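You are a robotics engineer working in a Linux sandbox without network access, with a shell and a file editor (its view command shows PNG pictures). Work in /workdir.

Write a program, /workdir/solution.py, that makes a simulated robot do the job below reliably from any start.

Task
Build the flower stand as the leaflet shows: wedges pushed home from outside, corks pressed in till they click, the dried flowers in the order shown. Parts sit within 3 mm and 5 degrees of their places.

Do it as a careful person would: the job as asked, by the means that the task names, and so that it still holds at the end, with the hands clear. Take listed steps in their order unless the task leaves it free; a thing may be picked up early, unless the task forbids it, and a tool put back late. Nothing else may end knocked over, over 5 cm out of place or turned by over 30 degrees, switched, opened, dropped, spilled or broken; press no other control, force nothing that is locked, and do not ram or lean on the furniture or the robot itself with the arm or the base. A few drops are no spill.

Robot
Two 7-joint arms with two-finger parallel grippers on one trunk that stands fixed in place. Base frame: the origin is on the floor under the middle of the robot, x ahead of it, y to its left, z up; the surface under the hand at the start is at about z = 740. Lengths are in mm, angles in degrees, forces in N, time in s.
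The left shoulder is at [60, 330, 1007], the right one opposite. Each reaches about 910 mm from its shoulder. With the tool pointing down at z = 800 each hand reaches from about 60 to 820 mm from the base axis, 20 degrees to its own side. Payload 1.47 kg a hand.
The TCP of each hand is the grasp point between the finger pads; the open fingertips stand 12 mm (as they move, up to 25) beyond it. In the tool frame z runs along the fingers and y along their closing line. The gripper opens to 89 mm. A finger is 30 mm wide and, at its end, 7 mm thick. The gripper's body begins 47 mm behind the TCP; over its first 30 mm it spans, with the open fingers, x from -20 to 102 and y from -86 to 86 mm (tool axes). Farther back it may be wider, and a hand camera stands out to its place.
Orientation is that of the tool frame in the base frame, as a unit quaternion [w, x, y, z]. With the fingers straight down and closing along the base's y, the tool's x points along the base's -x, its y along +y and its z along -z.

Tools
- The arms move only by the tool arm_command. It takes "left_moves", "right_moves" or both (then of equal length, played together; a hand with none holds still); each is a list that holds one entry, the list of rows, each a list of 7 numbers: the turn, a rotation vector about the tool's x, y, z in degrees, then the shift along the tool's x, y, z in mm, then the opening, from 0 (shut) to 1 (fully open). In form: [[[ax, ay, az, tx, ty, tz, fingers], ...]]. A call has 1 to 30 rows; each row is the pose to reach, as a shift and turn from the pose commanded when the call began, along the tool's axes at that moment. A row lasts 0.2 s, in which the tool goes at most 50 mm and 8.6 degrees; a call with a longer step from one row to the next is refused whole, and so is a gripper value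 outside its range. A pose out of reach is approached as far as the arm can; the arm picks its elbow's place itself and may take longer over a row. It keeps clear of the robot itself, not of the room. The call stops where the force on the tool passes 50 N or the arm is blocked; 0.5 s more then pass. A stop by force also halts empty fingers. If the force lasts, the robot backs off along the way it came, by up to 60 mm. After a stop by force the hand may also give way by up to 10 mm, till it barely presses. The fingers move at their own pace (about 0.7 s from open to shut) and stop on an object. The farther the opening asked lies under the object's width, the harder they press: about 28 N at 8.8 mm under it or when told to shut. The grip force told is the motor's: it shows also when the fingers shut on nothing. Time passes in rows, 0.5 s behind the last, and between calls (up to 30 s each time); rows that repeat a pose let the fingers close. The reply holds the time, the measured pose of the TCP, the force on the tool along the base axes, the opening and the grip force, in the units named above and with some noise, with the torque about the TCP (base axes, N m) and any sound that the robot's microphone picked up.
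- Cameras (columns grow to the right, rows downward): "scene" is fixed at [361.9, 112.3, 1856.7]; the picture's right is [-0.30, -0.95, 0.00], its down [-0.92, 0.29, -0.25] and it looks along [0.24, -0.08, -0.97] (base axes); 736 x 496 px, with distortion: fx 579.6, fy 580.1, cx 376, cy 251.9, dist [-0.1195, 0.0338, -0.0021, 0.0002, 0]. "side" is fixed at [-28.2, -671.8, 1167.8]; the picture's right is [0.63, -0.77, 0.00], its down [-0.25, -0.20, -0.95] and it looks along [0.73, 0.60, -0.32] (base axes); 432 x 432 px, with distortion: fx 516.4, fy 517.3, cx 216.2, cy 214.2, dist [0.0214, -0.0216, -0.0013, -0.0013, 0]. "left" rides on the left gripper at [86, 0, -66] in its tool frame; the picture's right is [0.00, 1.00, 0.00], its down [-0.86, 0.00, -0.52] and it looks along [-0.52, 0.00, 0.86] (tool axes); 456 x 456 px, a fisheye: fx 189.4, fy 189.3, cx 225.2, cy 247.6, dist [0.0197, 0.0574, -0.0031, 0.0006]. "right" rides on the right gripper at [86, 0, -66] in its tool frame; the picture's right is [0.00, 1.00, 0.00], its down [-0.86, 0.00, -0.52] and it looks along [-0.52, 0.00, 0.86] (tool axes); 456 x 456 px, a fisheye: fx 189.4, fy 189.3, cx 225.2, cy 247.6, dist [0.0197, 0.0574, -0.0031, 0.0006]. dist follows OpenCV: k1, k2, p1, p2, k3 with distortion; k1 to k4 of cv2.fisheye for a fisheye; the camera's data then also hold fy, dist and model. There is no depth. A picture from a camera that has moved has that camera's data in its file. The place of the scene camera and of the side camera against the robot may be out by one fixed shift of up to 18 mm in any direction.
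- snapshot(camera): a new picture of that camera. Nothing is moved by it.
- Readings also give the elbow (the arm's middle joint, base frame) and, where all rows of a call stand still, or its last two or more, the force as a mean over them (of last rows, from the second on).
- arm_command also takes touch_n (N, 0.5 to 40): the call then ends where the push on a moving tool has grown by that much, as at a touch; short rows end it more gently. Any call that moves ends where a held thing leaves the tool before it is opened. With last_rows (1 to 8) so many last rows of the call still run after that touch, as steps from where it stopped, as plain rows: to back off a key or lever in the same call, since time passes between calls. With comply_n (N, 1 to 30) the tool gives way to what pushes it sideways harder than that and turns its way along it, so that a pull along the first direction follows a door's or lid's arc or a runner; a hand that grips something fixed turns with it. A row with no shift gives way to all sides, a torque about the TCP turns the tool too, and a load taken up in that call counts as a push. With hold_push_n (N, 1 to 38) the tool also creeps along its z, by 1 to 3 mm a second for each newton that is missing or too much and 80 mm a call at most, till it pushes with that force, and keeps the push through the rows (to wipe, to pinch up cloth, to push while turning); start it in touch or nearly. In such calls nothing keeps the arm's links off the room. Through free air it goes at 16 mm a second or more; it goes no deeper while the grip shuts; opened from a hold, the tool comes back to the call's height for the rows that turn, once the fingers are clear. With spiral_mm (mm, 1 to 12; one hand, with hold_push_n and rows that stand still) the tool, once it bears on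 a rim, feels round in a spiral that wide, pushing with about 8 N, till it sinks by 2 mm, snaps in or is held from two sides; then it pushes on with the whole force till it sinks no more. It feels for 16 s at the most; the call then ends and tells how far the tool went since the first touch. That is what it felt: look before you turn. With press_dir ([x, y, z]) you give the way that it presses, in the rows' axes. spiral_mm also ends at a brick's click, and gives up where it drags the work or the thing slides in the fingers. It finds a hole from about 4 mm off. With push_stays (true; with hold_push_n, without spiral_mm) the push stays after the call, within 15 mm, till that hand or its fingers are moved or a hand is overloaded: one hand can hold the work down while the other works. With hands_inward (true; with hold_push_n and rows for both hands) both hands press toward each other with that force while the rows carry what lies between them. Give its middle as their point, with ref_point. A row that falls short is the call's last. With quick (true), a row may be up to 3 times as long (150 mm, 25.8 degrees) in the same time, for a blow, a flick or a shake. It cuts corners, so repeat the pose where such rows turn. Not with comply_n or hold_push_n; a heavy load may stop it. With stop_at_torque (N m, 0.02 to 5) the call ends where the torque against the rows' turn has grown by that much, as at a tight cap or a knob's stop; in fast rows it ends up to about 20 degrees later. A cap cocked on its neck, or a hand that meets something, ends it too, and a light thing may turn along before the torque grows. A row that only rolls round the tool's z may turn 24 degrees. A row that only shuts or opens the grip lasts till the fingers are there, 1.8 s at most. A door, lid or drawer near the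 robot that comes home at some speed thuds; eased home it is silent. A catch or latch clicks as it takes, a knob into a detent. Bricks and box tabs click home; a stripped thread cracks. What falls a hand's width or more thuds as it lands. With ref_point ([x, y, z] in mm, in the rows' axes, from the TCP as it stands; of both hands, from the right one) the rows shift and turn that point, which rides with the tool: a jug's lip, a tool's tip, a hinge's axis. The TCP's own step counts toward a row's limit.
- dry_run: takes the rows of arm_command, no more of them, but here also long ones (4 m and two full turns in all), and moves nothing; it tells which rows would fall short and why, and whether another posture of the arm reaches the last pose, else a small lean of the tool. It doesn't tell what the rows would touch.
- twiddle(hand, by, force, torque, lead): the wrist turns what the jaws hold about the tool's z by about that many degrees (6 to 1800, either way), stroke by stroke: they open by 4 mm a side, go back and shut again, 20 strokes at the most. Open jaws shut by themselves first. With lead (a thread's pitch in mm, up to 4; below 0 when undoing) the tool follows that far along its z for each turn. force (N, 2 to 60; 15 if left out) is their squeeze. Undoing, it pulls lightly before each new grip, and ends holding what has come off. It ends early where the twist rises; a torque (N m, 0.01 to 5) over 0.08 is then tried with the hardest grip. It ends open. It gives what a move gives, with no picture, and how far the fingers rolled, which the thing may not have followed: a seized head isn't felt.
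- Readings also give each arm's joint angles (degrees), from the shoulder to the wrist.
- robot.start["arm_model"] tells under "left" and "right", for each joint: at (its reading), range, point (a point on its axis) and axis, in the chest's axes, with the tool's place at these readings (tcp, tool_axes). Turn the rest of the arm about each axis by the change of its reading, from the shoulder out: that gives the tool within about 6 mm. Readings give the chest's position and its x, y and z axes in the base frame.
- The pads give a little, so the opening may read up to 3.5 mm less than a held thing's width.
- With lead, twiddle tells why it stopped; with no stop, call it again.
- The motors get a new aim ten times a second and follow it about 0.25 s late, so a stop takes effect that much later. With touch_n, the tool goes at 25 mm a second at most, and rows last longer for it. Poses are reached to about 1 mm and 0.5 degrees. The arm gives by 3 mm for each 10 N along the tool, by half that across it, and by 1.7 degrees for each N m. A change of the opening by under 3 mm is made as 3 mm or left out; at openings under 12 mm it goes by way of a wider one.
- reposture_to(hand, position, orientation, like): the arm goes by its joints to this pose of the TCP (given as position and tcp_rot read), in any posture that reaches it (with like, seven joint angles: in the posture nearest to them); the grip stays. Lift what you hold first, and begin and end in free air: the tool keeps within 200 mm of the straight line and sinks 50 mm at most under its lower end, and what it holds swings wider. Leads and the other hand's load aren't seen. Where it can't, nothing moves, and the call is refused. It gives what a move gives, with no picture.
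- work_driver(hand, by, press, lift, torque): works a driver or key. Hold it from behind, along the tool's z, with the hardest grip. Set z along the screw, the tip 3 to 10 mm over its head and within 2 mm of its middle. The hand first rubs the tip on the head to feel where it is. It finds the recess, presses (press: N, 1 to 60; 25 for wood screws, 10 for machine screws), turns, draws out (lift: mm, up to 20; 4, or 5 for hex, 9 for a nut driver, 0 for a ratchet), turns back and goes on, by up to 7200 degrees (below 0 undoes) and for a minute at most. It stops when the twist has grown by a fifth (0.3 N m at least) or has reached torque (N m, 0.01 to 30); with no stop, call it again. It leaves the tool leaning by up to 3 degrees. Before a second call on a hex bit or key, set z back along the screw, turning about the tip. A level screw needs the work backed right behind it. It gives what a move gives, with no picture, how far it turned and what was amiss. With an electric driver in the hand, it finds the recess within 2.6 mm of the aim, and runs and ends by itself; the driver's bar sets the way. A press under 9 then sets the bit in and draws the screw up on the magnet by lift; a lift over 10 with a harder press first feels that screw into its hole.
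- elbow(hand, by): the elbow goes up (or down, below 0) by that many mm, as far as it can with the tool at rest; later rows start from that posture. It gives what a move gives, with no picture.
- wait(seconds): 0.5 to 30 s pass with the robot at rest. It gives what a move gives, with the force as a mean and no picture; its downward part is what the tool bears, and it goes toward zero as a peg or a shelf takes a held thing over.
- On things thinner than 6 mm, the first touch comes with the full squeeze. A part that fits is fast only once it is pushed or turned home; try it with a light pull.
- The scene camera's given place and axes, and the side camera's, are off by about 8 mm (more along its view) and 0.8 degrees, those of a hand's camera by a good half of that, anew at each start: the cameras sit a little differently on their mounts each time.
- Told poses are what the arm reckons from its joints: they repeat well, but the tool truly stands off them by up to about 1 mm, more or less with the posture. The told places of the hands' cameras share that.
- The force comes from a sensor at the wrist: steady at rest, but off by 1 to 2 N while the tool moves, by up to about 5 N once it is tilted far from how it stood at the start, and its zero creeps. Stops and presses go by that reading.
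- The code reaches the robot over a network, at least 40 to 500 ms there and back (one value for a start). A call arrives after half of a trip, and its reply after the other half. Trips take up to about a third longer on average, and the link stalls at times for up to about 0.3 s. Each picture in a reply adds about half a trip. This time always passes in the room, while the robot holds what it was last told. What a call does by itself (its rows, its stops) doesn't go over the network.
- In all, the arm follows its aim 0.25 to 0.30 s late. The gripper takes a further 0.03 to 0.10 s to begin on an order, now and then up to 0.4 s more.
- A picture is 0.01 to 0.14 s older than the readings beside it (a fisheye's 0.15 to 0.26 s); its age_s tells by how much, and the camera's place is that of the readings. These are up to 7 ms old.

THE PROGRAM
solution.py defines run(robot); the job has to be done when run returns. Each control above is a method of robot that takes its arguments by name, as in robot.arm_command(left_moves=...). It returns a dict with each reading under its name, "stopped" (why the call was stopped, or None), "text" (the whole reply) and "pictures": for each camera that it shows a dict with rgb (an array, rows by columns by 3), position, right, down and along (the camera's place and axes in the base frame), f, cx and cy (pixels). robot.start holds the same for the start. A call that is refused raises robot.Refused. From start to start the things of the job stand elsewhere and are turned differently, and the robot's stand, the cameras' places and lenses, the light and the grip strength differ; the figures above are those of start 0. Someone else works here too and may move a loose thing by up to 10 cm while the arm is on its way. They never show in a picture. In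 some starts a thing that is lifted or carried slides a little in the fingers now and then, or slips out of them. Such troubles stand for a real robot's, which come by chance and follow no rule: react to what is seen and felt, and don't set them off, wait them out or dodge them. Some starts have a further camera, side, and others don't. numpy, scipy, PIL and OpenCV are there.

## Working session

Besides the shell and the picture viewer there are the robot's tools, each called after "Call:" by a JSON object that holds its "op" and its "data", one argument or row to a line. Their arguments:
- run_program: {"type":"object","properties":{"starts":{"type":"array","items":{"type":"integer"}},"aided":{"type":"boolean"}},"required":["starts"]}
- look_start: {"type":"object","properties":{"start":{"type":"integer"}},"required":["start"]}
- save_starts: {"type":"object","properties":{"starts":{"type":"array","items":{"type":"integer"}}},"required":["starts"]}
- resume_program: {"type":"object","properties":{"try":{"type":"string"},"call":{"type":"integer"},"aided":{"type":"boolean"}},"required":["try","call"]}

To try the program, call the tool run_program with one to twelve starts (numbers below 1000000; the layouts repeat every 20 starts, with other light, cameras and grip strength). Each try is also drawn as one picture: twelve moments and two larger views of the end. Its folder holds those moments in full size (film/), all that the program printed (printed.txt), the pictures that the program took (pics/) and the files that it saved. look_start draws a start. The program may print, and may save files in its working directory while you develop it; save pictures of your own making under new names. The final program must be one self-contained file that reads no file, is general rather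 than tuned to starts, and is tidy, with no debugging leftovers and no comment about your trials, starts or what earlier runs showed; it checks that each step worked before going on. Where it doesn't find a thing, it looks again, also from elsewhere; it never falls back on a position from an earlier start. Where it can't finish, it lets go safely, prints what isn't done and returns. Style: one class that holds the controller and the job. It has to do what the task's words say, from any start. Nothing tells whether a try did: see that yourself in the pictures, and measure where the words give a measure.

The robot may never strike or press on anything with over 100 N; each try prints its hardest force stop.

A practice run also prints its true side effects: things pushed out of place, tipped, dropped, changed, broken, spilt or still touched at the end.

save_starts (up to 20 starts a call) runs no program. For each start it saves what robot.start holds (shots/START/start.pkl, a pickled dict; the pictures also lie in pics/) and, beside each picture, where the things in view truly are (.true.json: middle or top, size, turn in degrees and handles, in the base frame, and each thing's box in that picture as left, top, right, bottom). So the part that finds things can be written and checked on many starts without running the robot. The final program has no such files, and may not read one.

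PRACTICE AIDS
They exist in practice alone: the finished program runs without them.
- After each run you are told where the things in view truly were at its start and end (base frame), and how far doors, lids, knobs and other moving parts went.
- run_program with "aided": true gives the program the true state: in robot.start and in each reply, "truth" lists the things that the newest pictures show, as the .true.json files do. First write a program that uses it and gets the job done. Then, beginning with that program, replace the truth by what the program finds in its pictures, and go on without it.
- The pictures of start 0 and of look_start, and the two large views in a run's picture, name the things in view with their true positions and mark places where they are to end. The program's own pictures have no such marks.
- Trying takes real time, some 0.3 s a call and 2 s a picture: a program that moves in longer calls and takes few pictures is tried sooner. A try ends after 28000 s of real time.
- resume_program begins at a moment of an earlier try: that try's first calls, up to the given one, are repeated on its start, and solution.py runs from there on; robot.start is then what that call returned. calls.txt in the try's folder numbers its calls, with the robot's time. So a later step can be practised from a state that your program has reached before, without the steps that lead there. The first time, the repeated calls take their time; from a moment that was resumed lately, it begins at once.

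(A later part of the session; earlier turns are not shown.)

```bash
cd /workdir && cat src/00_head.py src/10_build.py src/12_kit.py src/14_tint.py src/15_free.py src/17_grasp.py src/25_init.py
```

```text
"""Builds the flower stand of the leaflet with a two-armed robot.

Lengths are in mm, angles in degrees and forces in N. A pose is a 4x4 matrix in the base frame.
"""
from functools import lru_cache
from types import SimpleNamespace as Record

import cv2
import numpy as np
from numpy.linalg import inv as inverse
from scipy.spatial import cKDTree
from scipy.spatial.transform import Rotation

HANDS = ('left', 'right')
X, Y, Z = np.eye(3)


# ---------------------------------------------------------------- geometry

def pose(position=(0, 0, 0), axes=np.eye(3)):
    result = np.eye(4)
    result[:3, :3], result[:3, 3] = axes, position
    return result


def shift(x=0.0, y=0.0, z=0.0):
    return pose((x, y, z))


def turn(axis, degrees):
    return pose(axes=cv2.Rodrigues(np.radians(degrees) * np.asarray(axis, float))[0])


def carry(a, points):
    return np.asarray(points) @ a[:3, :3].T + a[:3, 3]


def carry_all(poses, points):
    return points @ poses[:, :3, :3].transpose(0, 2, 1) + poses[:, None, :3, 3]


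def motions(shifts, turns):
    """A stack of poses from rows of shifts and of rotation vectors."""
    result = np.tile(np.eye(4), (len(shifts), 1, 1))
    result[:, :3, :3], result[:, :3, 3] = Rotation.from_rotvec(turns, degrees=True).as_matrix(), shifts
    return result


def about(point, motion):
    return pose(point) @ motion @ pose(-np.asarray(point))


def moved(a, by):
    return pose(a[:3, 3] + by, a[:3, :3])


def dot(a, b):
    return np.einsum('...i,...i->...', a, b)


def norm(v):
    return np.sqrt(dot(v, v))


def unit(v):
    return v / (norm(v)[..., None] + 1e-12)


def apart(a, b):
    return norm(a[:3, 3] - b[:3, 3])


def turn_between(a, b):
    """The rotation vector, in a's axes, that turns pose a into pose b."""
    return Rotation.from_matrix(a[:3, :3].T @ b[:3, :3]).as_rotvec(degrees=True)


def blend(a, b, share):
    return moved(a @ turn(turn_between(a, b), share), share * (b - a)[:3, 3])


def tip_onto(a, b):
    """The shortest turn that takes direction a to direction b."""
    axis = np.cross(a, b)
    return turn(unit(axis), np.degrees(np.arctan2(norm(axis), a @ b)))


def heading(v):
    return np.degrees(np.arctan2(v[1], v[0]))


def tool_pose(position, yaw, lean=0.0):
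    """Fingers down, the camera looking toward yaw; a lean swings the fingers that way."""
    return moved(turn(Z, yaw) @ turn(Y, 180 - lean), position)


def thin_out(poses):
    """As few of the poses after the first as leave each within one row's step of the one before."""
    kept = [poses[0]]
    for place, after in zip(poses[1:], poses[2:]):
        if apart(kept[-1], after) > 43 or norm(turn_between(kept[-1], after)) > 7.7:
            kept.append(place)
    return [*kept[1:], *poses[1:][-1:]]


def other_hand(hand):
    return HANDS[hand == 'left']


# ---------------------------------------------------------------- shapes

def oblong(size_x, size_y, z, x=0.0, y=0.0):
    return np.array([[x + i * size_x / 2, y + j * size_y / 2, z]
                     for i, j in ((-1, -1), (1, -1), (1, 1), (-1, 1))])


def circle(width, z, x=0.0, y=0.0):
    angles = np.linspace(0, 2 * np.pi, 24, endpoint=False)
    return np.c_[x + width / 2 * np.cos(angles), y + width / 2 * np.sin(angles), np.full(24, z)]


def scaled(ring, factor):
    return ring.mean(0) + factor * (ring - ring.mean(0))


def skin(rings):
    """The surface through the rings: its facets, and its outer edges.

    An edge holds its start, its end, and the normals and middles of the two facets that meet there.
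    """
    a = np.array(rings, float)
    b = np.roll(a, -1, 1)
    normals = unit(np.cross(b[1:] - a[:-1], a[1:] - b[:-1]))
    facets = np.stack([a[:-1], b[:-1], b[1:], a[1:]], 2)
    middles = facets.mean(2)
    around = np.stack([a[1:-1], b[1:-1], normals[:-1], normals[1:], middles[:-1], middles[1:]], 2)
    along = np.stack([a[:-1], a[1:], np.roll(normals, 1, 1), normals, np.roll(middles, 1, 1), middles], 2)
    edges = np.concatenate([around.reshape(-1, 6, 3), along.reshape(-1, 6, 3)])
    return Record(facets=facets.reshape(-1, 4, 3), edges=edges[dot(edges[:, 5] - edges[:, 4], edges[:, 2]) < -1e-3])


def body(*rings):
    return skin([scaled(rings[0], 0.01), *rings, scaled(rings[-1], 0.01)])


def turned(*profile):
    """A round body from pairs of width and height."""
    return body(*[circle(width, z) for width, z in profile])


def hole(ring, inward=-Z):
    rim = skin([scaled(ring, 1.8), ring, ring + 10 * inward]).edges
    return Record(facets=np.zeros((0, 4, 3)), edges=rim[np.abs(rim[:, 2] @ inward) > 0.9])


def block(size_x, size_y, bottom, top, x=0.0, y=0.0, round_off=False):
    """A box or an upright cylinder: its middle, its half sizes, and whether it is round."""
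    return [x, y, (bottom + top) / 2, size_x / 2, size_y / 2, (top - bottom) / 2, round_off]


def rod(width, bottom, top):
    return block(width, width, bottom, top, round_off=True)


def block_body(solid):
    x, y, z, half_x, half_y, half_z, _ = solid
    return body(*[oblong(2 * half_x, 2 * half_y, z + side * half_z, x, y) for side in (-1, 1)])


def surface(solids, spacing):
    """Points all over the faces of the blocks."""
    clouds = []
    for solid in np.array(solids, float):
        half = solid[3:6]
        ticks = [np.linspace(-1, 1, int(np.ceil(2 * size / spacing)) + 1) for size in half]
        for k in range(3):
            face = np.stack(np.meshgrid(*ticks[:k], [-1, 1], *ticks[k + 1:]), -1).reshape(-1, 3)
            if solid[6]:
                face[:, :2] /= np.maximum(1, norm(face[:, :2]))[:, None]
            clouds.append(solid[:3] + face * half)
    return np.unique(np.concatenate(clouds), axis=0)


def edge_samples(edges, spacing):
    counts = np.maximum(1, np.round(norm(edges[:, 1] - edges[:, 0]) / spacing)).astype(int)
    shares = np.concatenate([(np.arange(count) + 0.5) / count for count in counts])[:, None]
    edges = np.repeat(edges, counts, 0)
    tangents = unit(edges[:, 1] - edges[:, 0])
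    return Record(points=edges[:, 0] + shares * (edges[:, 1] - edges[:, 0]), tangents=tangents, normals=edges[:, 2:4],
                  widths=2 * norm(np.cross(edges[:, 4:] - edges[:, :1], tangents[:, None])),
                  smooth=dot(edges[:, 2], edges[:, 3]) > 0.85)


def face_samples(facets, count=240):
    """Points spread evenly over the facets, with normals as long as the area that each stands for."""
    normals = np.cross(facets[:, 2] - facets[:, 0], facets[:, 3] - facets[:, 1]) / 2
    areas, steps = np.cumsum(norm(normals)), np.arange(count) + 0.5
    chosen = np.searchsorted(areas, steps / count * areas[-1])
    u, v = (steps * 0.7549 % 1)[:, None], (steps * 0.5698 % 1)[:, None]
    a, b, c, d = facets[chosen].transpose(1, 0, 2)
    return Record(points=(a + u * (b - a)) * (1 - v) + (d + u * (c - d)) * v,
                  normals=unit(normals[chosen]) * areas[-1] / count)


def shape(colour, solids, bodies=None, holes=(), spacing=2.0, rests=(), order=1, levels=(0, 8)):
    """A thing's model: its edges and faces to see it by, and blocks for what it hides and touches.

    The rests are the ways in which it can lie other than upright, the levels the heights over the table at which it
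    may do so; order counts the turns about z after which it looks the same.
    """
    skins = [*(bodies or map(block_body, solids)), *holes]
    facets = np.concatenate([each.facets for each in skins])
    corners = np.unique(facets.reshape(-1, 3).round(2), axis=0)
    middle = (corners.min(0) + corners.max(0)) / 2
    span = norm(corners - middle).max()
    return Record(colour=colour, solids=np.array(solids, float), cloud=surface(solids, 2.0), corners=corners,
                  edges=edge_samples(np.concatenate([each.edges for each in skins]), spacing),
                  faces=face_samples(facets), middle=middle, span=span, radius=span,
                  rests=np.array([pose(), *rests]), levels=np.array(levels),
                  symmetries=np.array([turn(Z, 360 * k / order) for k in range(order)]))


def first_hit(solids, origin, rays, margin):
    """How far each ray goes before it meets one of the blocks, grown by margin."""
    result = np.full(len(rays), np.inf)
    steps = 1 / np.where(np.abs(rays.T) < 1e-6, 1e-6, rays.T)
    for solid in solids:
        start, half = origin - solid[:3], np.maximum(solid[3:6] + margin, 0.1)
        middle, span = -start[:, None] * steps, half[:, None] * np.abs(steps)
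        enter, leave = (middle - span).max(0), (middle + span).min(0)
        if solid[6]:
            flat = rays[:, 0] ** 2 + rays[:, 1] ** 2 + 1e-12
            nearest = -rays[:, :2] @ start[:2] / flat
            chord = np.sqrt(np.maximum(nearest ** 2 + (half[0] ** 2 - start[:2] @ start[:2]) / flat, 0))
            enter, leave = np.maximum(enter, nearest - chord), np.minimum(leave, nearest + chord)
        result = np.where((0 < enter) & (enter < leave) & (enter < result), enter, result)
    return result


# ---------------------------------------------------------------- the kit

TABLE, EDGE_TO_LEAFLET = 740.0, 450.0
POST_X, ROW_Y, TUBE_X = 104.0, 18.0, (-66.0, -22.0, 22.0, 66.0)
TRAY_Y = (-84.0, -28.0, 28.0, 84.0)
ON_FACE = [turn(X, 90), turn(X, -90)]


def rail_shape(colour, slot_width):
    holes = [hole(oblong(16.8, slot_width, 10, x)) for x in (-POST_X, POST_X)]
    holes += [hole(circle(25.4, 10, x)) for x in TUBE_X]
    return shape(colour, [block(244, 48, 0, 10)], holes=holes, spacing=4, order=2, levels=(0, 16))


def post_shape():
    profile = [(27, 0), (30, 1.5), (30, 16), (42, 16), (42, 36), (30, 36), (30, 71.5), (25, 74), (20, 74),
               (20, 105), (14, 108)]
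    slot = np.array([[8, -3.4, 84], [8, 3.4, 84], [8, 3.4, 94.7], [8, -3.4, 94.7]])
    solids = [block(16, 30, 0, 72), block(16, 42, 16, 36), block(16, 20, 72, 106), block(16, 14, 106, 108)]
    return shape('oak', solids, [body(*[oblong(16, *ring) for ring in profile])],
                 [hole(slot, -X), hole(carry(turn(Z, 180), slot), X)], 2.5, [turn(Y, 90), turn(X, 90)], 2)


def wedge_shape():
    rings = [oblong(top, 6, x, -top / 2) for top, x in ((7, -24), (10, 0), (20, 0), (20, 14))]
    solids = [block(14, 6, 0, 20, x=7), block(24, 6, 0, 7, x=-12), block(12, 6, 7, 8.5, x=-6)]
    return shape('walnut', solids, [body(*[carry(turn(Y, 90), ring) for ring in rings])], spacing=1.5,
                 rests=[*ON_FACE, turn(Y, 18), turn(Y, -18), turn(X, 180) @ turn(Y, -28)],
                 levels=(0, 8, 90))


def stem_shape(colour, length, width, head):
    """A dried flower of that length, with a head of that width and height."""
    angles = np.radians(np.linspace(-80, 80, 9))
    bloom = turned(*zip(width * np.cos(angles), length - head / 2 + head / 2 * np.sin(angles)))
    stalk = turned((3, 0), (3, length - head))
    stalk.facets = stalk.facets[:0]
    solids = [rod(3, 0, length - head), rod(0.55 * width, length - head + 1, length - 1),
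              rod(0.9 * width, length - 0.7 * head, length - 0.3 * head)]
    lying = turn(Y, np.degrees(np.arccos((width - 3) / (2 * length - head))))
    model = shape(colour, solids, [bloom, stalk], spacing=4, rests=[lying], order=24)
    model.corners = np.r_[model.corners, circle(3, 0)]
    model.neck, model.radius = length - head, length
    return model


SHAPES = {
    'rail tray': shape('slate', [block(260, 240, 0, 8), *[block(45, 31.5, 8, 24.8, x, -80) for x in (-65, 65)],
                                 *[block(8, 140, 8, 16, x, 42.5) for x in (-44, 44)]], spacing=6, levels=[0]),
    'parts tray': shape('slate', [block(260, 240, 0, 8), block(35, 202, 8, 20, -35), block(41, 208, 8, 39, 35),
                                  block(19, 188, 8, 47, 100), block(20, 71, 8, 13.5, -100),
                                  *[block(20, 52, 8, 13.5, -100, y) for y in (-82, 82)]], spacing=6, levels=[0],
                        holes=[hole(circle(width, z, x, y))
                               for width, z, x in ((19.5, 20, -35), (25.8, 39, 35)) for y in TRAY_Y]),
    'plinth': shape('oak', [block(244, 100, 0, 22)], spacing=4, levels=[0],
                    holes=[*[hole(oblong(16.3, 30.3, 22, x, ROW_Y)) for x in (-POST_X, POST_X)],
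                           hole(oblong(57.6, 5, 22, 0, -38))]),
    'dark rail': rail_shape('walnut', 30.6),
    'pale rail': rail_shape('oak', 20.4),
    'post': post_shape(),
    'wedge': wedge_shape(),
    'tube': shape('glass', [rod(25, 7, 92), rod(18, 1, 7)], spacing=3, rests=[turn(Y, 90), turn(Y, 72)], order=24,
                  bodies=[turned((9, 0), (15.5, 1.2), (20.5, 3.8), (23.8, 7.3), (25, 11.5), (25, 92))]),
    'cork': shape('oak', [rod(28, 0, 11), rod(19, -10, 0)], [turned((17, -10), (21, -6), (21, 0), (28, 0), (28, 11))],
                  [hole(circle(12.3, 11))], 3, [turn(Y, 62), turn(Y, 180)], 24, (0, 8, 10)),
    'lavender': stem_shape('purple', 164, 14.5, 44),
    'billy button': stem_shape('yellow', 143, 23.5, 24),
    'globe amaranth': stem_shape('crimson', 144, 20.5, 25),
    'bunny tail': stem_shape('cream', 156, 19.5, 36),
    'sign': shape('slate', [block(56, 4, 0, 30)], rests=ON_FACE[:1], order=2),
}
FLAT_THINGS = ('rail tray', 'parts tray', 'plinth')
LARGE_THINGS = ('plinth', 'pale rail', 'dark rail', 'rail tray', 'parts tray')
FLOWERS = ('lavender', 'billy button', 'globe amaranth', 'bunny tail')
KIT = (*LARGE_THINGS, 'post', 'post', *FLOWERS, *['tube'] * 4, *['cork'] * 4, 'wedge', 'wedge', 'sign')

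# Poses that are easily taken for each other, and where things lie against others in the kit as it is laid out.
LOOK_ALIKES = {'plinth': [turn(Z, 180)], 'rail': [shift(-44), shift(44)], 'tray': [turn(Z, 90 * k) for k in (1, 2, 3)]}
LAID_OUT = {'dark rail': ('pale rail', [turn(Z, angle) @ shift(0, 85) for angle in (0, 180)]),
            'rail tray': ('dark rail', [turn(Z, angle) @ shift(0, -85, -16) for angle in (0, 180)]),
            'sign': ('parts tray', [shift(-100, 0, 8) @ turn(Z, -90)]),
            **{flower: ('parts tray', [shift(100, y, 8) for y in TRAY_Y]) for flower in FLOWERS}}


# ---------------------------------------------------------------- colours

SHADES = np.array([[0.33, 0.34, 0.33], [1, -1, 0], [-0.5, -0.5, 1]], np.float32)
TINTS = np.array([[1, 0, -1], [-0.5, 1, -0.5], [0, 1, 0]], np.float32)


def above(limit, softness, warm=0.0, green=0.0, light=0.0):
    """A soft bound on a pixel's tints, which are logarithms measured against the table's colour."""
    return np.array([warm, green, light, -limit], np.float32) / softness


def below(limit, softness, **tints):
    return -above(limit, softness, **tints)


COLOURS = {
    'oak': [above(0.17, 0.07, warm=1), above(-0.025, 0.015, green=1, warm=-0.06), below(0.2, 0.04, green=1)],
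    'walnut': [above(0.09, 0.05, warm=1), below(-0.017, 0.012, green=1, warm=-0.04), above(-0.18, 0.04, green=1),
               below(-0.1, 0.2, light=1)],
    'glass': [above(0.028, 0.015, green=1), above(0.035, 0.015, green=1, warm=-0.2), below(0.2, 0.04, green=1),
              above(-0.34, 0.05, warm=1)],
    'slate': [below(-0.075, 0.04, warm=1, light=0.03), below(0.035, 0.015, green=1), above(-0.06, 0.02, green=1)],
    'purple': [below(-0.13, 0.05, green=1), below(0.1, 0.1, warm=1)],
    'yellow': [above(0.22, 0.06, green=1), above(0.5, 0.1, warm=1)],
    'crimson': [below(-0.2, 0.06, green=1), above(0.25, 0.1, warm=1)],
    'cream': [above(0.018, 0.01, green=1), above(0.01, 0.04, warm=1), below(0.3, 0.05, warm=1)],
}

# The stages of a fit: how many pixels far it looks for an edge, and whether by colour or else by shade.
FINE_STAGES = [(4, False), (3, False), (2, False), (1.5, False)]
STAGES = [(5, True), (3, True), (3, False), (2, False), (1.5, False)]
COLOUR_STAGES = [(reach, True) for reach, _ in STAGES]
SHADE_STAGES = [(8, False), (6, False), *FINE_STAGES]
OUTLINE_STAGES = [(reach, True) for reach in (20, 16, 12, 8, 5, 3, 2, 1.5)]
WIDE_STAGES = [(14, True), (12, True), (10, True), (7, True), *STAGES]


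def sample(picture, pixels):
    return cv2.remap(picture, pixels, None, cv2.INTER_LINEAR)


def freedom(members, frame, shifts, turns):
    """A way for things or views to move together in a fit, with the spread to expect along the frame's axes."""
    return Record(members=members, frame=frame, motion=pose(), spread=np.r_[shifts * np.ones(3), turns * np.ones(3)])


def among(thing, things):
    return any(thing is other for other in things)


# ---------------------------------------------------------------- the arms

JOINT_LIMITS = np.array([[-170, -110, -170, 24, -170, -85, -169], [170, 110, 170, 168, 170, 170, 169]])
EASY_JOINTS = np.array([[-120, -60, -70, 42, -95, 10, -150], [120, 75, 70, 150, 95, 130, 150]])
JOINT_WEIGHTS = np.array([0, 0, 1.2, 0, 0.5, 0, 0.02]) * 1e-4
WIDEST, STAND_OFF, ARMS_APART = 89.0, 60.0, 190.0
AT_EASE = {'left': tool_pose((260, 460, 1080), 215), 'right': tool_pose((260, -460, 1080), 145)}
SURVEYED = {'left': np.array([600.0, 280, 1030]), 'right': np.array([600.0, -280, 1030])}
SURVEY_ROUND = np.array([(-130, -220, 0), (80, -190, 0), (120, 0, 0), (70, 200, 0), (-130, 220, 0)])
CAMERA_AND_WRIST = [block(34, 34, -80, -44, x=94), block(40, 30, -80, -60, x=58), block(30, 44, -128, -82, x=-47),
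                    rod(100, -270, -150)]
ARM_GIRTH = np.array([(0, 0, -55), (45, 0, -35), (-45, 0, -35), (0, 45, -35), (0, -45, -35)])
OPEN_FINGERS = shape('black', [block(30, 8, -25, 9.7, y=y + 0.5) for y in (-48.6, 48.6)], spacing=1.5)
MAP_CORNER, MAP_SIZE = np.array([0, -800]), np.array([1000, 1600])


def fingertip(opening):
    """How far the fingertips stand beyond the TCP at this opening."""
    return np.sqrt(55 ** 2 - (opening / 2 - 9) ** 2) - 30


@lru_cache(maxsize=None)
def gripper_shape(opening):
    """Blocks for the finger plates and their ribs, then for the links and the body."""
    tip, half = fingertip(opening), opening / 2
    fingers = [(31, 7, tip - 42, tip, 3.5), (16, 7, tip - 42, tip - 6, 10.5), (32, 22, tip - 54, tip - 36, 12),
               (32, 38, -50, tip - 52, 19)]
    solids = [block(*sizes, y=side * (half + out)) for *sizes, out in fingers for side in (-1, 1)]
    return Record(solids=np.array([*solids, block(64, 106, -150, -47, x=7)]), middle=-50 * Z, radius=125.0)


@lru_cache(maxsize=None)
def gripper_cloud(opening, shut_to, coming=0.0):
    """Points on all that the gripper sweeps as it comes so far along its axis and shuts to that width."""
    solids = np.r_[gripper_shape(opening).solids, CAMERA_AND_WRIST] + [0, 0, -coming / 2, 0, 0, coming / 2, 0]
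    fingers = np.r_[solids[:4], gripper_shape(shut_to).solids[:2]]
    return np.r_[surface(fingers, 5.5), surface(solids[4:] + np.array([0, 0, 0, 3, 3, 3, 0]), 13)].astype(np.float32)


def cells(points):
    """Where the points fall in a flattened height map of square millimetres."""
    row, column = (np.clip(points[..., k] - MAP_CORNER[k], 0, MAP_SIZE[k] - 1).astype(np.int32) for k in (0, 1))
    return row * MAP_SIZE[1] + column


# ---------------------------------------------------------------- grasps and seats

def grasps(width, rows, frame=pose(), cost=0.0, plays=(10, 6)):
    """Ways to hold a thing, with the fingers closing along the frame's y and the camera on either side.

    A row holds the tool's tilt toward the frame's x, the x and z of a point on the fingertips' edge, how far the
    edge's middle lies from that point, and how far short of its seat the thing is let go; None where it can't be
    seated in this grasp. A play is how much wider than the thing the fingers open.
    """
    return [Record(pose=frame @ shift(x, 0, z) @ turn(Y, 180 + tilt) @ shift(aside) @ turn(Z, side)
                   @ shift(z=-fingertip(width)), width=width, least=max(width - 2.5, width / 2),
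                   opening=width + play, short=short, cost=cost + 1.5 * (play < plays[0]))
            for tilt, x, z, aside, short in rows for side in (0, 180) for play in plays]


def seen_from_below(options, cost):
    """The grasps, made dearer as far as they put the camera over the thing, from where it sees little of it."""
    return [Record(**{**vars(grasp), 'cost': grasp.cost + cost * max(0, grasp.pose[2, 0]) * (grasp.short is not None)})
            for grasp in options]


def stem_grasps(neck):
    """By the stalk, just under the head; the fingers stop above the cork, and the flower slides the rest."""
    rows = [(90, -10, neck - 2.5, -16, 136.5 - neck), (75, -9, neck - 5, -16, 138 - neck)]
    lying = [(90, -3.5, neck - 3, -16, 137 - neck), (90, -2, 85, 0, None), (90, -2, 50, 0, None)]
    return grasps(3, rows, plays=[13]) + grasps(3, lying, cost=3, plays=[13])


ACROSS, BACK_ACROSS = turn(Z, -90), turn(Z, 90)
WEDGE_ENDS = [(90, -1.8, 1.5, 16, None), (90, -1.8, 0, 4, None), (90, -1.8, 12, -16, None)]
POST_GRASPS = (grasps(16, [(0, 0, 80, 0, 0), (15, 0, 82, 0, 0), (30, 0, 84, 0, 0)], ACROSS, plays=(14, 6))
               + grasps(20, [(0, 0, 80, 0, 0), (15, 0, 82, 0, 0), (30, 0, 86, 0, 0)], cost=0.5, plays=(14, 6))
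               + grasps(20, [(30, -6.5, 88, -16, 0), (45, -6.5, 91, -16, 0), (60, -6.5, 100, -16, 0),
                             (90, -6.5, 108, -16, 0)], cost=1)
               + grasps(30, [(90, -6.5, 54, 0, None), (120, -6.5, 46, 16, None), (135, -6.5, 53, 16, None)], cost=1)
               + grasps(16, [(45, -8, 85, -16, 0), (90, -8, 55, 0, None)], ACROSS, cost=2, plays=[10]))
SIGN_GRASPS = (grasps(56, [(tilt, x, 12.5, 16, 0) for tilt, x in ((20, 10), (30, 4), (45, 2), (60, -3))], ACROSS)
               + grasps(56, [(55, -0.9, 28, -16, 4), (90, -1, 12.5, 16, 0)], ACROSS, cost=5, plays=[8])
               + grasps(56, [(0, 0, 12.5, 0, None), (90, -1, 1.5, 16, None)], ACROSS, plays=[8]))
RAIL_GRASPS = (grasps(48, [(0, 0, -2, 0, 0), (15, 0, 0, 0, 0), (30, 0, 2, 0, 0)], plays=(12, 6))
               + grasps(48, [(0, 0, 1.5, 0, 0), (15, 0, 5.5, 0, 0)], cost=1, plays=(12, 6))
               + grasps(48, [(0, 26, -2, 0, 0), (0, 26, 1.5, 0, 0)], cost=1, plays=(12, 6)))
GRASPS = {
    'post': seen_from_below(POST_GRASPS, 18),
    'dark rail': RAIL_GRASPS,
    'pale rail': RAIL_GRASPS,
    'wedge': (grasps(6, [(0, -3, 7.5, -16, 7), (-15, 1.5, 4, -16, 7), (15, -3, 11, -16, 7)])
              + grasps(6, [(0, -3, 11, -16, 7), (-15, 1.5, 7, -16, 7), (-30, 6.5, 4, -16, 7), (-30, 6.5, 7, -16, 7),
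                           (30, -3, 17.5, -16, 7)], cost=1.5, plays=[10])
              + grasps(6, [(0, 13, 7.5, 16, None), (-18, 0, 8, 0, None), (18, 0, 10, 0, None), (90, -4, 10, 0, None),
                           (150, 7, 13, 0, None)], cost=1, plays=[10])
              + [grasp for frame in (ACROSS, BACK_ACROSS) for grasp in
                 grasps(38, WEDGE_ENDS, shift(-5) @ frame, plays=(8, 5))
                 + grasps(20, [(90, -1.8, z, 0, None) for z in (0, -10, 10)], shift(7, 0, 10) @ frame @ turn(X, 90),
                          cost=1, plays=[8])]),
    'tube': (grasps(25, [(0, 0, 72, 0, 0), (15, 0, 75, 0, 0), (30, 0, 76, 6, 0)])
             + grasps(25, [(30, -10.5, 81, -16, 5), (45, -10.5, 87, -16, 6), (60, -10.5, 92, -16, 6),
                           (90, -10.5, 99, -16, 3)], cost=1, plays=[7])
             + grasps(25, [(90, -8, 50, 0, None), (120, -10.5, 40, 16, None), (135, -10.5, 46, 16, None)], plays=[8])),
    'cork': (grasps(28, [(0, 0, 1.5, 0, 0), (15, 8, 1.5, 16, 0)])
             + grasps(28, [(0, 0, 4.5, 0, 0), (30, 4.5, 1.5, 16, 0), (30, 8.7, -2, 16, 0), (45, 5, -1.5, 16, 0),
                           (60, -2, 0.5, 16, 0), (180, 0, 9.5, 0, None), (135, 6, 9.5, -16, None),
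                           (90, -6, 5, 0, None)], cost=1, plays=[8])),
    **{flower: stem_grasps(SHAPES[flower].neck) for flower in FLOWERS},
    'sign': seen_from_below(SIGN_GRASPS, 4),
}
NUDGE = 16.0
PINCHES = grasps(30, [(tilt, 0, 14, 0, 0) for tilt in (0, -15, 15, -30, 30)], shift(-1) @ ACROSS, plays=[28])
NUDGES = grasps(0, [(tilt, 14 + NUDGE, 9, -15, 0) for tilt in (0, 15, 30)], plays=(60, 30))
PRESSES = grasps(0, [(0, 0, 11, 0, 0), (12, 8, 11, 16, 0), (25, 8, 11, 16, 0)], plays=[0])
DRAGS = [grasp for frame, width in ((pose(), 20), (turn(Z, 180), 20), (ACROSS, 16), (BACK_ACROSS, 16))
         for grasp in grasps(width, [(0, 0, 80, 0, 0), (15, 0, 82, 0, 0)], frame, plays=[12])]


def fitting(seats, into, entry, slack, parked, tries):
    """How a kind of part goes on the stand, and on the table.

    That is: its seats in the plinth's frame, the kind of part that takes it, from where it comes to its seat, the
    shifts and turns that it can make there, the ways in which it may be put down for a new grasp, and by what steps
    it is tried farther aside when it doesn't go in.
    """
    return Record(seats=seats, into=into, entry=np.array(entry, float), slack=slack, parked=parked,
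                  asides=tries * np.array([(0, 0), (0, 0), (1, 0), (-1, 0), (0, 1), (0, -1), (2, 0), (-2, 0)]))


STEPS = {
    'post': fitting([shift(x, ROW_Y, 6) for x in (-POST_X, POST_X)], 'plinth', 26 * Z, (0.2, (0.5, 0.5, 0.7)),
                    [pose(), turn(Y, 90)], 0.7),
    'dark rail': fitting([shift(0, ROW_Y, 42)], 'plinth', 82 * Z, (0.4, 0.15), [pose()], 0.65),
    'pale rail': fitting([shift(0, ROW_Y, 80)], 'plinth', 44 * Z, (0.5, 0.15), [pose()], 0.65),
    'wedge': fitting([shift(0, ROW_Y, 90.3) @ turn(Z, angle) @ shift(POST_X + 8) for angle in (0, 180)], 'post',
                     (34, 0, 2.1), ((3, 0.3, 0.5), 1.5), [turn(X, 8), turn(X, -8), pose(), *ON_FACE], 0.7),
    'tube': fitting([shift(x, ROW_Y, 22) for x in TUBE_X], 'pale rail', 78 * Z, (0.3, 0.3), [turn(Y, 90), pose()], 3),
    'cork': fitting([shift(x, ROW_Y, 114) for x in TUBE_X], 'tube', 19 * Z, (0.6, 1.0), [pose(), turn(Y, 90)], 1.5),
    **{flower: fitting([shift(x, ROW_Y, 25)], 'cork', 112 * Z, ((1.5, 1.5, 1), (2.5, 2.5, 0.1)),
                       SHAPES[flower].rests[1:], 5)
       for flower, x in zip(FLOWERS, TUBE_X)},
    'sign': fitting([shift(0, -38, 12)], 'plinth', 19 * Z, (0.5, (2, 0.2, 0.5)), [pose(), ON_FACE[0]], 0.8),
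}
DETOUR = 14.0


class StandBuilder:
    """The controller of both arms, and the job. A RuntimeError stands for a setback from which it goes on."""

    def __init__(self, robot):
        self.robot, self.state, self.random = robot, robot.start, np.random.default_rng(0)
        self.arms = {hand: self.read_arm(hand) for hand in HANDS}
        self.openings = dict.fromkeys(HANDS, WIDEST)
        self.mounts, self.rays, self.whites, self.edge, self.breadth = {}, {}, {}, 0.0, []
        self.things = [Record(kind=kind, shape=SHAPES[kind], pose=None, level=True, clear=False, last=None, was=None,
                              seat=None, short=0, home=False, misses=0) for kind in KIT]
        self.plinth, self.load, self.clicked, self.jolted = self.things[0], None, False, []
        self.sure, self.surveys, self.setbacks, self.giving_up = 0.4, 0, 0, False
```

```bash
cd /workdir && cat src/40_see.py src/45_find.py
```

```text
    # ------------------------------------------------------------ cameras

    def take_view(self, hand, picture):
        """A hand camera's picture, with the camera's pose as the calibrated mount gives it."""
        left, _, right = np.linalg.svd(np.c_[picture['right'], picture['down'], picture['along']])
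        self.mounts.setdefault(hand, inverse(self.tool(hand)) @ pose(picture['position'], left @ right))
        rgb = cv2.GaussianBlur(picture['rgb'].astype(np.float32), (0, 0), 0.6)
        gripper = Record(pose=self.tool(hand), shape=gripper_shape(round(self.width(hand))))
        view = Record(hand=hand, pose=gripper.pose @ self.mounts[hand], lens=picture, rgb=rgb, gripper=gripper,
                      shades=cv2.transform(rgb, SHADES) / np.percentile(rgb[60:280, 80:-80], 80), colours={})
        if hand not in self.rays:
            self.rays[hand] = self.pixel_rays(view)
        return view

    def pixel_rays(self, view):
        """The rays of every second pixel in the camera's axes; they are zero outside the picture's circle."""
        lens, (rows, columns) = view.lens, view.rgb.shape[:2]
        pixels = np.stack(np.meshgrid(np.arange(0.5, columns, 2), np.arange(0.5, rows, 2)), -1)
        flat = (pixels - (lens['cx'], lens['cy'])) / (lens['f'], lens['fy'])
        angles = np.linspace(0, 1.5, 300)
        angle = np.interp(norm(flat), angles * np.polyval([*lens['dist'][::-1], 1], angles ** 2), angles)[..., None]
        rays = np.concatenate([unit(flat) * np.sin(angle), np.cos(angle)], -1)
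        return (rays * self.in_picture(view, pixels)[..., None]).astype(np.float32)

    @staticmethod
    def project(view, points):
        lens, camera = view.lens, view.pose.astype(points.dtype)
        local = (points - camera[:3, 3]) @ camera[:3, :3]
        off_axis = np.sqrt(local[..., 0] ** 2 + local[..., 1] ** 2) + 1e-6
        angle = np.minimum(np.arctan2(off_axis, local[..., 2]), 1.5)
        (k1, k2, k3, k4), square = map(float, lens['dist']), angle * angle
        scale = angle * (1 + square * (k1 + square * (k2 + square * (k3 + square * k4)))) / off_axis
        return np.stack([lens['f'] * scale * local[..., 0] + lens['cx'],
                         lens['fy'] * scale * local[..., 1] + lens['cy']], -1).astype(np.float32)

    @staticmethod
    def in_picture(view, pixels):
        size = np.array(view.rgb.shape[1::-1])
        return ((norm(pixels - (view.lens['cx'], view.lens['cy'])) < 0.5 * size[0])
                & (pixels > 5).all(-1) & (pixels < size - 6).all(-1))

    @staticmethod
    def depth(eye, rays, things, margin):
        """How far each ray from the eye goes before it meets one of the things."""
        result = np.full(len(rays), np.inf)
        for thing in things:
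            toward = carry(thing.pose, thing.shape.middle) - eye
            along = rays @ toward
            gap = toward @ toward - (thing.shape.radius + 4) ** 2
            near = gap < np.maximum(along, 0) ** 2
            if near.any():
                result[near] = np.minimum(result[near], first_hit(
                    thing.shape.solids, carry(inverse(thing.pose), eye), rays[near] @ thing.pose[:3, :3], margin))
        return result

    def find_edge(self, views):
        """Measures how far ahead the table begins: there the views show a step in shade all along."""
        ahead = np.arange(300.0, 560)
        ground = np.stack(np.meshgrid(ahead, np.arange(-500.0, 500, 10), TABLE), -1)[:, :, 0]
        steps = counts = 0
        for view in views:
            pixels = self.project(view, ground)
            seen = self.in_picture(view, pixels) & (pixels[..., 1] < 290) & (norm(ground - view.pose[:3, 3]) < 450)
            shades, seen = sample(view.shades, pixels), seen[:, 8:] & seen[:, :-8]
            steps += (np.minimum(norm(shades[:, 8:] - shades[:, :-8]), 0.15) * seen).sum(0)
            counts += seen.sum(0)
        self.edge = ahead[4 + np.argmax(np.convolve(steps / (counts + 20), np.hanning(15), 'same'))]

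    def balance_white(self, hand, views):
        """Takes the commonest bright colour that the camera saw on the table for neutral."""
        ground = np.meshgrid(self.edge + np.arange(30, 430, 8), np.arange(-600.0, 600, 8), TABLE)
        ground = np.stack(ground, -1).reshape(-1, 3)
        colours = []
        for view in views:
            pixels = self.project(view, ground)
            column, row = pixels[self.in_picture(view, pixels) & (pixels[:, 1] < 290)].astype(int).T
            colours.append(view.rgb[row, column] + 1)
        colours = np.concatenate(colours)
        colours = colours[(colours[:, 1] > np.percentile(colours[:, 1], 40)) & (colours.max(1) < 250)]
        tints = np.log(colours) @ TINTS[:2].T
        alike = np.ones(len(tints), bool)
        for _ in range(4):
            alike = (np.abs(tints - np.median(tints[alike], 0)) < (0.1, 0.03)).all(1)
        self.whites[hand] = np.median(colours[alike], 0).astype(np.float32)

    def colour_map(self, view, colour):
        """How much each pixel speaks for (1) or against (-1) that colour."""
        if not view.colours:
            smooth = cv2.GaussianBlur(view.rgb, (0, 0), 0.7) / self.whites[view.hand]
            red, green, blue = cv2.split(np.log(smooth + 0.03))
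            red = np.where(view.rgb[..., 0] > 248, np.maximum(red, green + np.minimum(green - blue, 0.2)), red)
            view.tints = cv2.transform(cv2.merge([red, green, blue]), TINTS)
        if colour not in view.colours:
            bounds = cv2.split(cv2.transform(view.tints, np.array(COLOURS[colour])))
            votes = np.clip(np.minimum.reduce(bounds), -1, 1)
            view.colours[colour] = (votes + cv2.erode(votes, None)) / 2 if colour == 'oak' else votes
        return view.colours[colour]

    # ------------------------------------------------------------ fitting models to pictures

    def visible_edges(self, view, thing, others):
        """The edge samples of the thing that the view should show, and how far each can be trusted."""
        model, eye = thing.shape.edges, view.pose[:3, 3]
        rays = model.points - carry(inverse(thing.pose), eye)
        distance = norm(rays)
        rays = rays / distance[:, None]
        facing = -dot(model.normals, rays[:, None])
        wide = model.widths * facing * (view.lens['f'] / distance)[:, None]
        outline = (facing[:, 0] > 0) != (facing[:, 1] > 0)
        crease = ~model.smooth & (facing > 0).all(1)
        chosen = np.flatnonzero((outline | crease) & (np.abs(dot(rays, model.tangents)) < 0.95))
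        chosen = chosen[self.in_picture(view, self.project(view, carry(thing.pose, model.points[chosen])))]
        world = rays[chosen] @ thing.pose[:3, :3].T
        free = np.minimum(self.depth(eye, world, [thing, *others], -0.7), self.depth(eye, world, [view.gripper], 2.0))
        chosen = chosen[free > distance[chosen]]
        narrow = ~model.smooth & (np.where(outline, wide.max(1), wide.min(1)) < 3.5)
        trust = np.where(narrow, np.where(outline, 0.4, 0.15), 1.0)
        return Record(view=view, thing=thing, chosen=chosen, outline=outline[chosen], trust=trust[chosen])

    def measure_edges(self, edges, reach, by_colour):
        """Finds how many pixels each edge sample lies from the edge in the picture, and how clear that is."""
        view, model, place = edges.view, edges.thing.shape.edges, edges.thing.pose
        points, tangents = carry(place, model.points[edges.chosen]), model.tangents[edges.chosen] @ place[:3, :3].T
        rays = points - view.pose[:3, 3]
        across = unit(np.cross(rays, tangents))
        across *= np.sign(dot(across, model.normals[edges.chosen].sum(1) @ place[:3, :3].T))[:, None]
        pixel = norm(rays)[:, None] / view.lens['f']
        at = self.project(view, points)
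        step = self.project(view, points + pixel * across) - at
        aside = 1.3 * unit(self.project(view, points + pixel * tangents) - at)
        offsets = np.arange(-reach - 1.5, reach + 1.6, 0.5, dtype=np.float32)
        line = at[:, None] + offsets[:, None] * step[:, None]
        picture = self.colour_map(view, edges.thing.shape.colour) if by_colour else view.shades
        strips = [sample(picture, line + side * aside[:, None]) for side in (-1, 0, 1)]
        profile = sum(strips) / 3
        if by_colour:
            slope = np.maximum(profile[:, :-4] - profile[:, 4:], 0) * edges.outline[:, None] * 0.3
        else:
            slope = norm(profile[:, 4:] - profile[:, :-4])
        peaks = (slope[:, 1:-1] >= slope[:, :-2]) & (slope[:, 1:-1] > slope[:, 2:])
        best = 1 + np.argmax(peaks * np.sqrt(slope[:, 1:-1]) * np.exp(-(offsets[3:-3] / reach) ** 2), 1)
        rows = np.arange(len(best))
        before, top, after = (slope[rows, best + k] for k in (-1, 0, 1))
        edges.offset = offsets[best + 2] + 0.25 * np.clip((after - before) / (2 * top - before - after + 1e-6), -1, 1)
        slant = 0 if by_colour else norm((strips[2] - strips[0])[rows, best + 2])
        edges.clear = peaks[rows, best - 1] * top ** 2 / (top ** 2 + 2 * slant ** 2 + 0.05 ** 2)
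        edges.points, edges.across = points, across / pixel

    def fit(self, things, views, freedoms, stages, others=()):
        """Moves things and cameras, as far as the freedoms let them, till the models' edges lie on the pictures'.

        Returns the edge samples as last measured.
        """
        spread = np.concatenate([free.spread for free in freedoms])
        total, samples = np.zeros(len(spread)), []
        for number, (reach, by_colour) in enumerate(stages):
            if number % 2 == 0:
                samples = [self.visible_edges(view, thing, [each for each in (*things, *others) if each is not thing])
                           for view in views for thing in things]
                samples = [edges for edges in samples if len(edges.chosen)]
            if not samples:
                break
            for edges in samples:
                self.measure_edges(edges, reach, by_colour)
            slopes = np.concatenate([np.concatenate([self.edge_slopes(edges, free) for free in freedoms], 1)
                                     for edges in samples])
            offsets = np.concatenate([edges.offset for edges in samples])
            weights = np.concatenate([edges.clear * edges.trust for edges in samples])
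            change = np.zeros(len(spread))
            for scale in (reach, reach / 2, reach / 3, reach / 3):
                weighted = slopes.T * (weights / (1 + ((offsets - slopes @ change) / scale) ** 2) ** 2)
                change = np.linalg.solve(weighted @ slopes + np.diag(spread ** -2.0),
                                         weighted @ offsets - total / spread ** 2)
            total += change
            for edges, moves in zip(samples, np.split(slopes @ change, np.cumsum([len(e.chosen) for e in samples]))):
                edges.offset -= moves
            for free, twist in zip(freedoms, change.reshape(-1, 6)):
                motion = pose(twist[:3]) @ turn(twist[3:], 1)
                free.motion = free.motion @ motion
                for member in free.members:
                    frame = member.pose if free.frame is None else free.frame
                    member.pose = frame @ motion @ inverse(frame) @ member.pose
                if free.frame is not None:
                    free.frame = moved(free.frame, free.frame[:3, :3] @ twist[:3])
        return samples

    @staticmethod
    def agreement(samples, things):
        """The share of the things' edges that the pictures bear out."""
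        samples = [edges for edges in samples if among(edges.thing, things)]
        borne = sum(edges.trust @ (edges.clear * np.exp(-edges.offset ** 2)) for edges in samples)
        return borne / (sum(edges.trust.sum() for edges in samples) + 5)

    @staticmethod
    def edge_slopes(edges, free):
        """How many pixels the edge samples move for each mm and degree of a freedom."""
        for member, sign in ((edges.thing, 1), (edges.view, -1)):
            if among(member, free.members):
                frame = member.pose if free.frame is None else free.frame
                across = sign * edges.across @ frame[:3, :3]
                return np.c_[across, np.radians(np.cross(carry(inverse(frame), edges.points), across))]
        return np.zeros((len(edges.chosen), 6))

    def fill(self, thing, views):
        """By what share more of the thing's area in view shows its colour than not."""
        points, normals = carry(thing.pose, thing.shape.faces.points), thing.shape.faces.normals @ thing.pose[:3, :3].T
        gain = total = 0
        for view in views:
            eye, pixels = view.pose[:3, 3], self.project(view, points)
            rays = unit(points - eye)
            free = self.depth(eye, rays, [*self.known(thing), view.gripper], 0.5) > norm(points - eye) - 2
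            areas = np.maximum(-dot(normals, rays), 0) * free * self.in_picture(view, pixels)
            areas *= np.minimum(1, 250 / norm(points - eye)) ** 6
            gain += areas @ sample(self.colour_map(view, thing.shape.colour), pixels[None])[0]
            total += areas.sum()
        return gain / (total + norm(normals).sum() / 27)

    # ------------------------------------------------------------ searching pictures for things

    def cover(self, view, things, afresh=True):
        """Marks in the view how far away known things are, and which colour they account for."""
        eye, rays = view.pose[:3, 3], (self.rays[view.hand] @ view.pose[:3, :3].T).reshape(-1, 3)
        if afresh:
            to_table = (TABLE - eye[2]) / np.minimum(rays[:, 2], -1e-3)
            view.range = np.where(rays.any(1), self.depth(eye, rays, [view.gripper], 2.0), 0)
            beyond = eye[0] + to_table * rays[:, 0] < self.edge + 10
            view.accounted = {colour: beyond & (colour in ('oak', 'walnut', 'slate', 'cream')) for colour in COLOURS}
        for thing in things:
            depth = self.depth(eye, rays, [thing], 2.0)
            view.range = np.minimum(view.range, depth + 4)
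            view.accounted[thing.shape.colour] |= depth < np.inf

    def votes(self, view, colour, points):
        """Whether the view shows that colour at the points (1) or not (-1), and whether they are hidden from it."""
        rows, columns = view.rgb.shape[:2]
        pixels = self.project(view, points) + 0.5
        column = np.clip(pixels[..., 0], 0, columns - 1).astype(np.int32)
        row = np.clip(pixels[..., 1], 0, rows - 1).astype(np.int32)
        coarse = (row >> 1) * self.rays[view.hand].shape[1] + (column >> 1)
        distance = norm(points - view.pose[:3, 3].astype(points.dtype))
        seen, sharpness = view.range[coarse] > distance, np.minimum(1, 300 / distance) ** 4
        vote = self.colour_map(view, colour)[row, column]
        return sharpness * np.where(seen & ~(view.accounted[colour][coarse] & (vote > 0)), vote, 0), sharpness * ~seen

    def silhouette(self, model, poses, views, step=1):
        """For each pose, how much more of the thing's area shows its colour than not, and how much of it counts."""
        poses, (gain, counted) = poses.astype(np.float32), np.zeros((2, len(poses)))
        points = carry_all(poses, model.faces.points[::step].astype(np.float32))
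        normals = step * model.faces.normals[::step].astype(np.float32) @ poses[:, :3, :3].transpose(0, 2, 1)
        for view in views:
            areas = np.maximum(dot(normals, unit(view.pose[:3, 3].astype(np.float32) - points)), 0)
            vote, hidden = self.votes(view, model.colour, points)
            gain += dot(areas, vote - 0.1 * hidden)
            counted += dot(areas, np.abs(vote))
        return gain, counted

    def coloured_points(self, colour, views, points):
        """Those of the points at which the views agree on that colour."""
        votes = np.array([self.votes(view, colour, points)[0] for view in views])
        return points[votes.sum(0) > 0.3 * np.abs(votes).sum(0) + min(0.55, 0.25 * len(views))]

    def best_views(self, views, point, count):
        """The nearest views that have the point in the picture."""
        views = [view for view in views if self.in_picture(view, self.project(view, point))]
        return sorted(views, key=lambda view: norm(view.pose[:3, 3] - point))[:count]

    def guess_poses(self, kind, rest, seeds, count):
        """Random poses in that way of resting which put some point of the thing on one of the seeds."""
        model, random = SHAPES[kind], self.random
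        poses = motions(np.zeros((count, 3)), np.outer(random.uniform(0, 360, count), Z)) @ rest
        anchors = model.middle + 0.8 * (random.choice(model.faces.points, count) - model.middle)
        poses[:, :3, 3] = random.choice(seeds, count) - dot(poses[:, :3, :3], anchors[:, None])
        lowest = poses[:, 2, 3] + carry(rest, model.corners)[:, 2].min()
        level = TABLE + model.levels[np.abs(lowest[:, None] - TABLE - model.levels).argmin(1)]
        poses[:, 2, 3] += np.where((lowest < level + 10) | (kind in FLAT_THINGS), level - lowest, 0)
        return poses

    def sunk(self, kind, poses):
        """For each pose of a thing, how deep it would lie in the table or in the base of a tray."""
        corners = carry_all(poses, SHAPES[kind].corners)
        floor = np.full(corners.shape[:2], TABLE)
        for tray in self.known() * (kind not in LARGE_THINGS):
            if 'tray' in tray.kind:
                floor[(np.abs(carry(inverse(tray.pose), corners)[..., :2]) < (126, 116)).all(-1)] = TABLE + 8
        return np.maximum(0, (floor - corners[..., 2]).max(1))

    def climb(self, kind, poses, views, sizes, tilting):
        """Improves each pose by random steps of falling size, for the thing's silhouette to match the views."""
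        model, trials = SHAPES[kind], 20
        for size in sizes:
            steps = self.random.normal(size=(len(poses), trials, 6)) * self.random.random((len(poses), trials, 1))
            steps[:, 0] = steps[:, :trials // 2, 2:5] = 0
            steps = size * model.span * steps.reshape(-1, 6) * [1, 1, kind not in FLAT_THINGS, tilting, tilting, 1]
            tried = np.repeat(poses, trials, 0)
            middles = carry_all(tried, model.middle[None])[:, 0]
            tried[:, :3, 3] -= middles
            tried = motions(middles + steps[:, :3], steps[:, 3:] * 80 / model.span) @ tried
            tried[:, 2, 3] += self.sunk(kind, tried)
            gains = self.silhouette(model, tried, views, 2 if size > 0.1 else 1)[0].reshape(-1, trials)
            poses = tried[np.arange(len(poses)) * trials + gains.argmax(1)]
        order = np.argsort(-gains.max(1))
        return poses[order], gains.max(1)[order]

    @staticmethod
    def distinct(model, poses, share=0.5):
        """The poses without those that are much like an earlier one."""
        kept = []
        for place in poses:
            corners = carry_all(place @ model.symmetries, model.corners)
            if all(norm(corners - carry(other, model.corners)).max(1).min() > share * model.span for other in kept):
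                kept.append(place)
        return np.array(kept)

    def at_rest(self, kind, place, within):
        """The pose of rest on a level surface that is near this pose, if there is one."""
        model = SHAPES[kind]
        ups = (model.rests[:, None] @ model.symmetries)[..., 2, :3].reshape(-1, 3)
        if len(model.symmetries) > 2:
            ups = (model.rests @ turn(Z, 180 - heading(place[2])))[:, 2, :3]
        up = ups[np.argmax(ups @ place[2, :3])]
        if up @ place[2, :3] > np.cos(np.radians(6 + 150 / model.span)):
            place = about(carry(place, model.middle), tip_onto(place[:3, :3] @ up, Z)) @ place
            gaps = TABLE + model.levels - carry(place, model.corners)[:, 2].min()
            place = moved(place, Z * gaps[np.abs(gaps).argmin()])
            if np.abs(gaps).min() < within and self.sunk(kind, place[None])[0] < 3:
                return place
        return None

    def rate(self, thing, views, free, stages, others):
        """Fits a thing to the views, and notes how well its edges and its colour then agree with them."""
        thing.edges = self.agreement(self.fit([thing], views, [free], stages, others), [thing])
        gain, counted = self.silhouette(thing.shape, thing.pose[None], views)
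        thing.fill = gain[0] / (counted[0] + 30)
        thing.score = (thing.edges + 0.3 * thing.fill + 0.07 * thing.level - 0.15 * (thing.pose[2, 2] < -0.5)
                       - 0.15 * (self.sunk(thing.kind, thing.pose[None])[0] > 4))
        return thing

    def try_pose(self, kind, place, level, views, others):
        """Fits a thing to the views from this pose, level or free to tilt."""
        thing = Record(kind=kind, shape=SHAPES[kind], pose=place, level=level)
        shifts, turns = ((4, 4, 0.1), (0.03, 0.03, 6)) if level else (3, 6)
        stages = WIDE_STAGES if kind in LARGE_THINGS else COLOUR_STAGES if kind == 'tube' else STAGES
        return self.rate(thing, views, freedom([thing], pose(self.middle(thing)), shifts, turns), stages, others)

    def along_stalk(self, model, place, views):
        """The pose of a flower that lies with its head there, and its stalk where the views show a thin line."""
        head = (model.neck + model.radius) / 2 * Z
        poses = motions(np.tile(carry(place, head), (240, 1)), np.outer(np.arange(0, 360, 1.5), Z))
        poses = poses @ model.rests[1] @ pose(-head)
        line = carry_all(poses, np.outer(np.linspace(5, model.neck - 5, 25), Z))
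        beside, ridges = 5 * poses[:, None, :3, 1], 0
        for view in views:
            left, middle, right = (sample(view.shades, self.project(view, line + side * beside)) for side in (-1, 0, 1))
            ridges += np.clip(dot(middle - left, middle - right), 0, 0.005).sum(1)
        return poses[np.argmax(ridges)]

    def lettering(self, place, views):
        """How much lighter a lying sign is near its top, where the lettering is, than at its foot."""
        top = np.array([(x, 2 * np.sign(place[2, 1]), z) for x in range(-12, 13, 2) for z in range(22, 27)])
        bands, lighter = carry(place, [top, top * (1, 1, -1) + 30 * Z]), 0
        for view in views:
            upper, lower = sample(view.shades, self.project(view, bands))[..., 0].mean(1)
            lighter += np.clip((upper - lower) / (upper + lower + 1e-6), -0.2, 0.2) / apart(view.pose, place) ** 2
        return lighter

    def best_fit(self, kind, seeds, views, others):
        """The pose in which a thing of that kind best accounts for the coloured points."""
        model, flat, poses = SHAPES[kind], kind in FLAT_THINGS, []
        for rest in model.rests:
            guesses = self.guess_poses(kind, rest, seeds, 300)
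            poses += list(guesses[np.argsort(-self.silhouette(model, guesses, views, 3)[0])[:4]])
        poses, gains = self.climb(kind, np.array(poses), views, (0.35, 0.25, 0.2, 0.12), False)
        poses = self.distinct(model, poses[gains >= gains[0] - 0.5 * abs(gains[0])])[:6]
        if kind in LARGE_THINGS:
            poses, gains = self.climb(kind, poses[:2], views, (0.25, 0.2, 0.15, 0.1, 0.1, 0.07, 0.05), False)
            place = self.at_rest(kind, poses[0], 12)
            fits = [self.try_pose(kind, poses[0] if place is None else place, place is not None, views, others)]
            fits += [self.try_pose(kind, fits[0].pose @ other, fits[0].level, views, others)
                     for other in LOOK_ALIKES[kind.split()[-1]]]
            if flat or max(thing.edges for thing in fits) > self.sure:
                return max(fits, key=lambda thing: thing.score)
        poses = self.distinct(model, [*poses, *[poses[0] @ about(model.middle, turn(axis, 180)) for axis in (X, Y, Z)]])
        poses, gains = self.climb(kind, poses, views, (0.2, 0.12, 0.08, 0.05), False)
        tilted, more = self.climb(kind, poses[:3], views, (0.25, 0.2, 0.15, 0.1, 0.07, 0.05), True)
        poses, gains, fits = np.r_[poses, tilted], np.r_[gains, more], []
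        places = list(self.distinct(model, poses[gains >= gains.max() - 0.25 * abs(gains.max())], 0.25)[:8])
        places += [thing.was for thing in self.of_kind(kind) if thing.pose is None and thing.was is not None
                   and norm(seeds - carry(thing.was, model.middle)).min() < model.span]
        if kind in FLOWERS:
            places.append(self.along_stalk(model, places[0], views))
        for place in places:
            fits.append(self.try_pose(kind, place, False, views, others))
            place = self.at_rest(kind, fits[-1].pose, 5)
            if place is not None:
                fits.append(self.try_pose(kind, place, True, views, others))
        best = max(fits, key=lambda thing: thing.score)
        if kind == 'sign' and abs(best.pose[2, 2]) < 0.7 and self.lettering(best.pose, views) < 0:
            best.pose = best.pose @ about(model.middle, turn(Y, 180))
        return best

    def search(self, kind, count, views, known, points):
        """Looks among the points for so many things of a kind that are none of the known things."""
        model, found, doubtful = SHAPES[kind], [], []
        seeds = self.coloured_points(model.colour, views, points)
        for _ in range(count + 4):
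            if len(found) == count or len(seeds) < 2:
                break
            crowd = cKDTree(seeds).query_ball_point(seeds, model.span, return_length=True)
            middle = seeds[np.argmax(crowd * np.interp(seeds[:, 0] - self.edge, (380, 460), (1, 0.1)))]
            near = norm(seeds - middle) < 1.2 * model.span
            chosen = self.best_views(views, middle.astype(float), 10 if kind in FLAT_THINGS else 6)
            thing = self.best_fit(kind, seeds[near], chosen, [*known, *found])
            self.log('search', kind, len(seeds), near.sum(), carry(thing.pose, model.middle).round(1), 'fill %.2f edges %.2f' % (thing.fill, thing.edges), thing.level)  #DBG
            if thing.fill > 0.3 and thing.edges > self.sure:
                found.append(thing)
                for view in views:
                    self.cover(view, [thing], afresh=False)
                seeds = self.coloured_points(model.colour, views, seeds)
            else:
                doubtful += [thing] * bool(thing.fill > 0 and thing.edges + 0.1 * thing.fill > 0.8 * self.sure)
                seeds = seeds[~near]
        for thing in sorted(doubtful, key=lambda each: -each.score):
            if len(found) < count and all(norm(self.middle(thing) - self.middle(each)) > model.span for each in found):
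                found.append(thing)
                for view in views:
                    self.cover(view, [thing], afresh=False)
        return found

    @staticmethod
    def middle(thing):
        return carry(thing.pose, thing.shape.middle)
```

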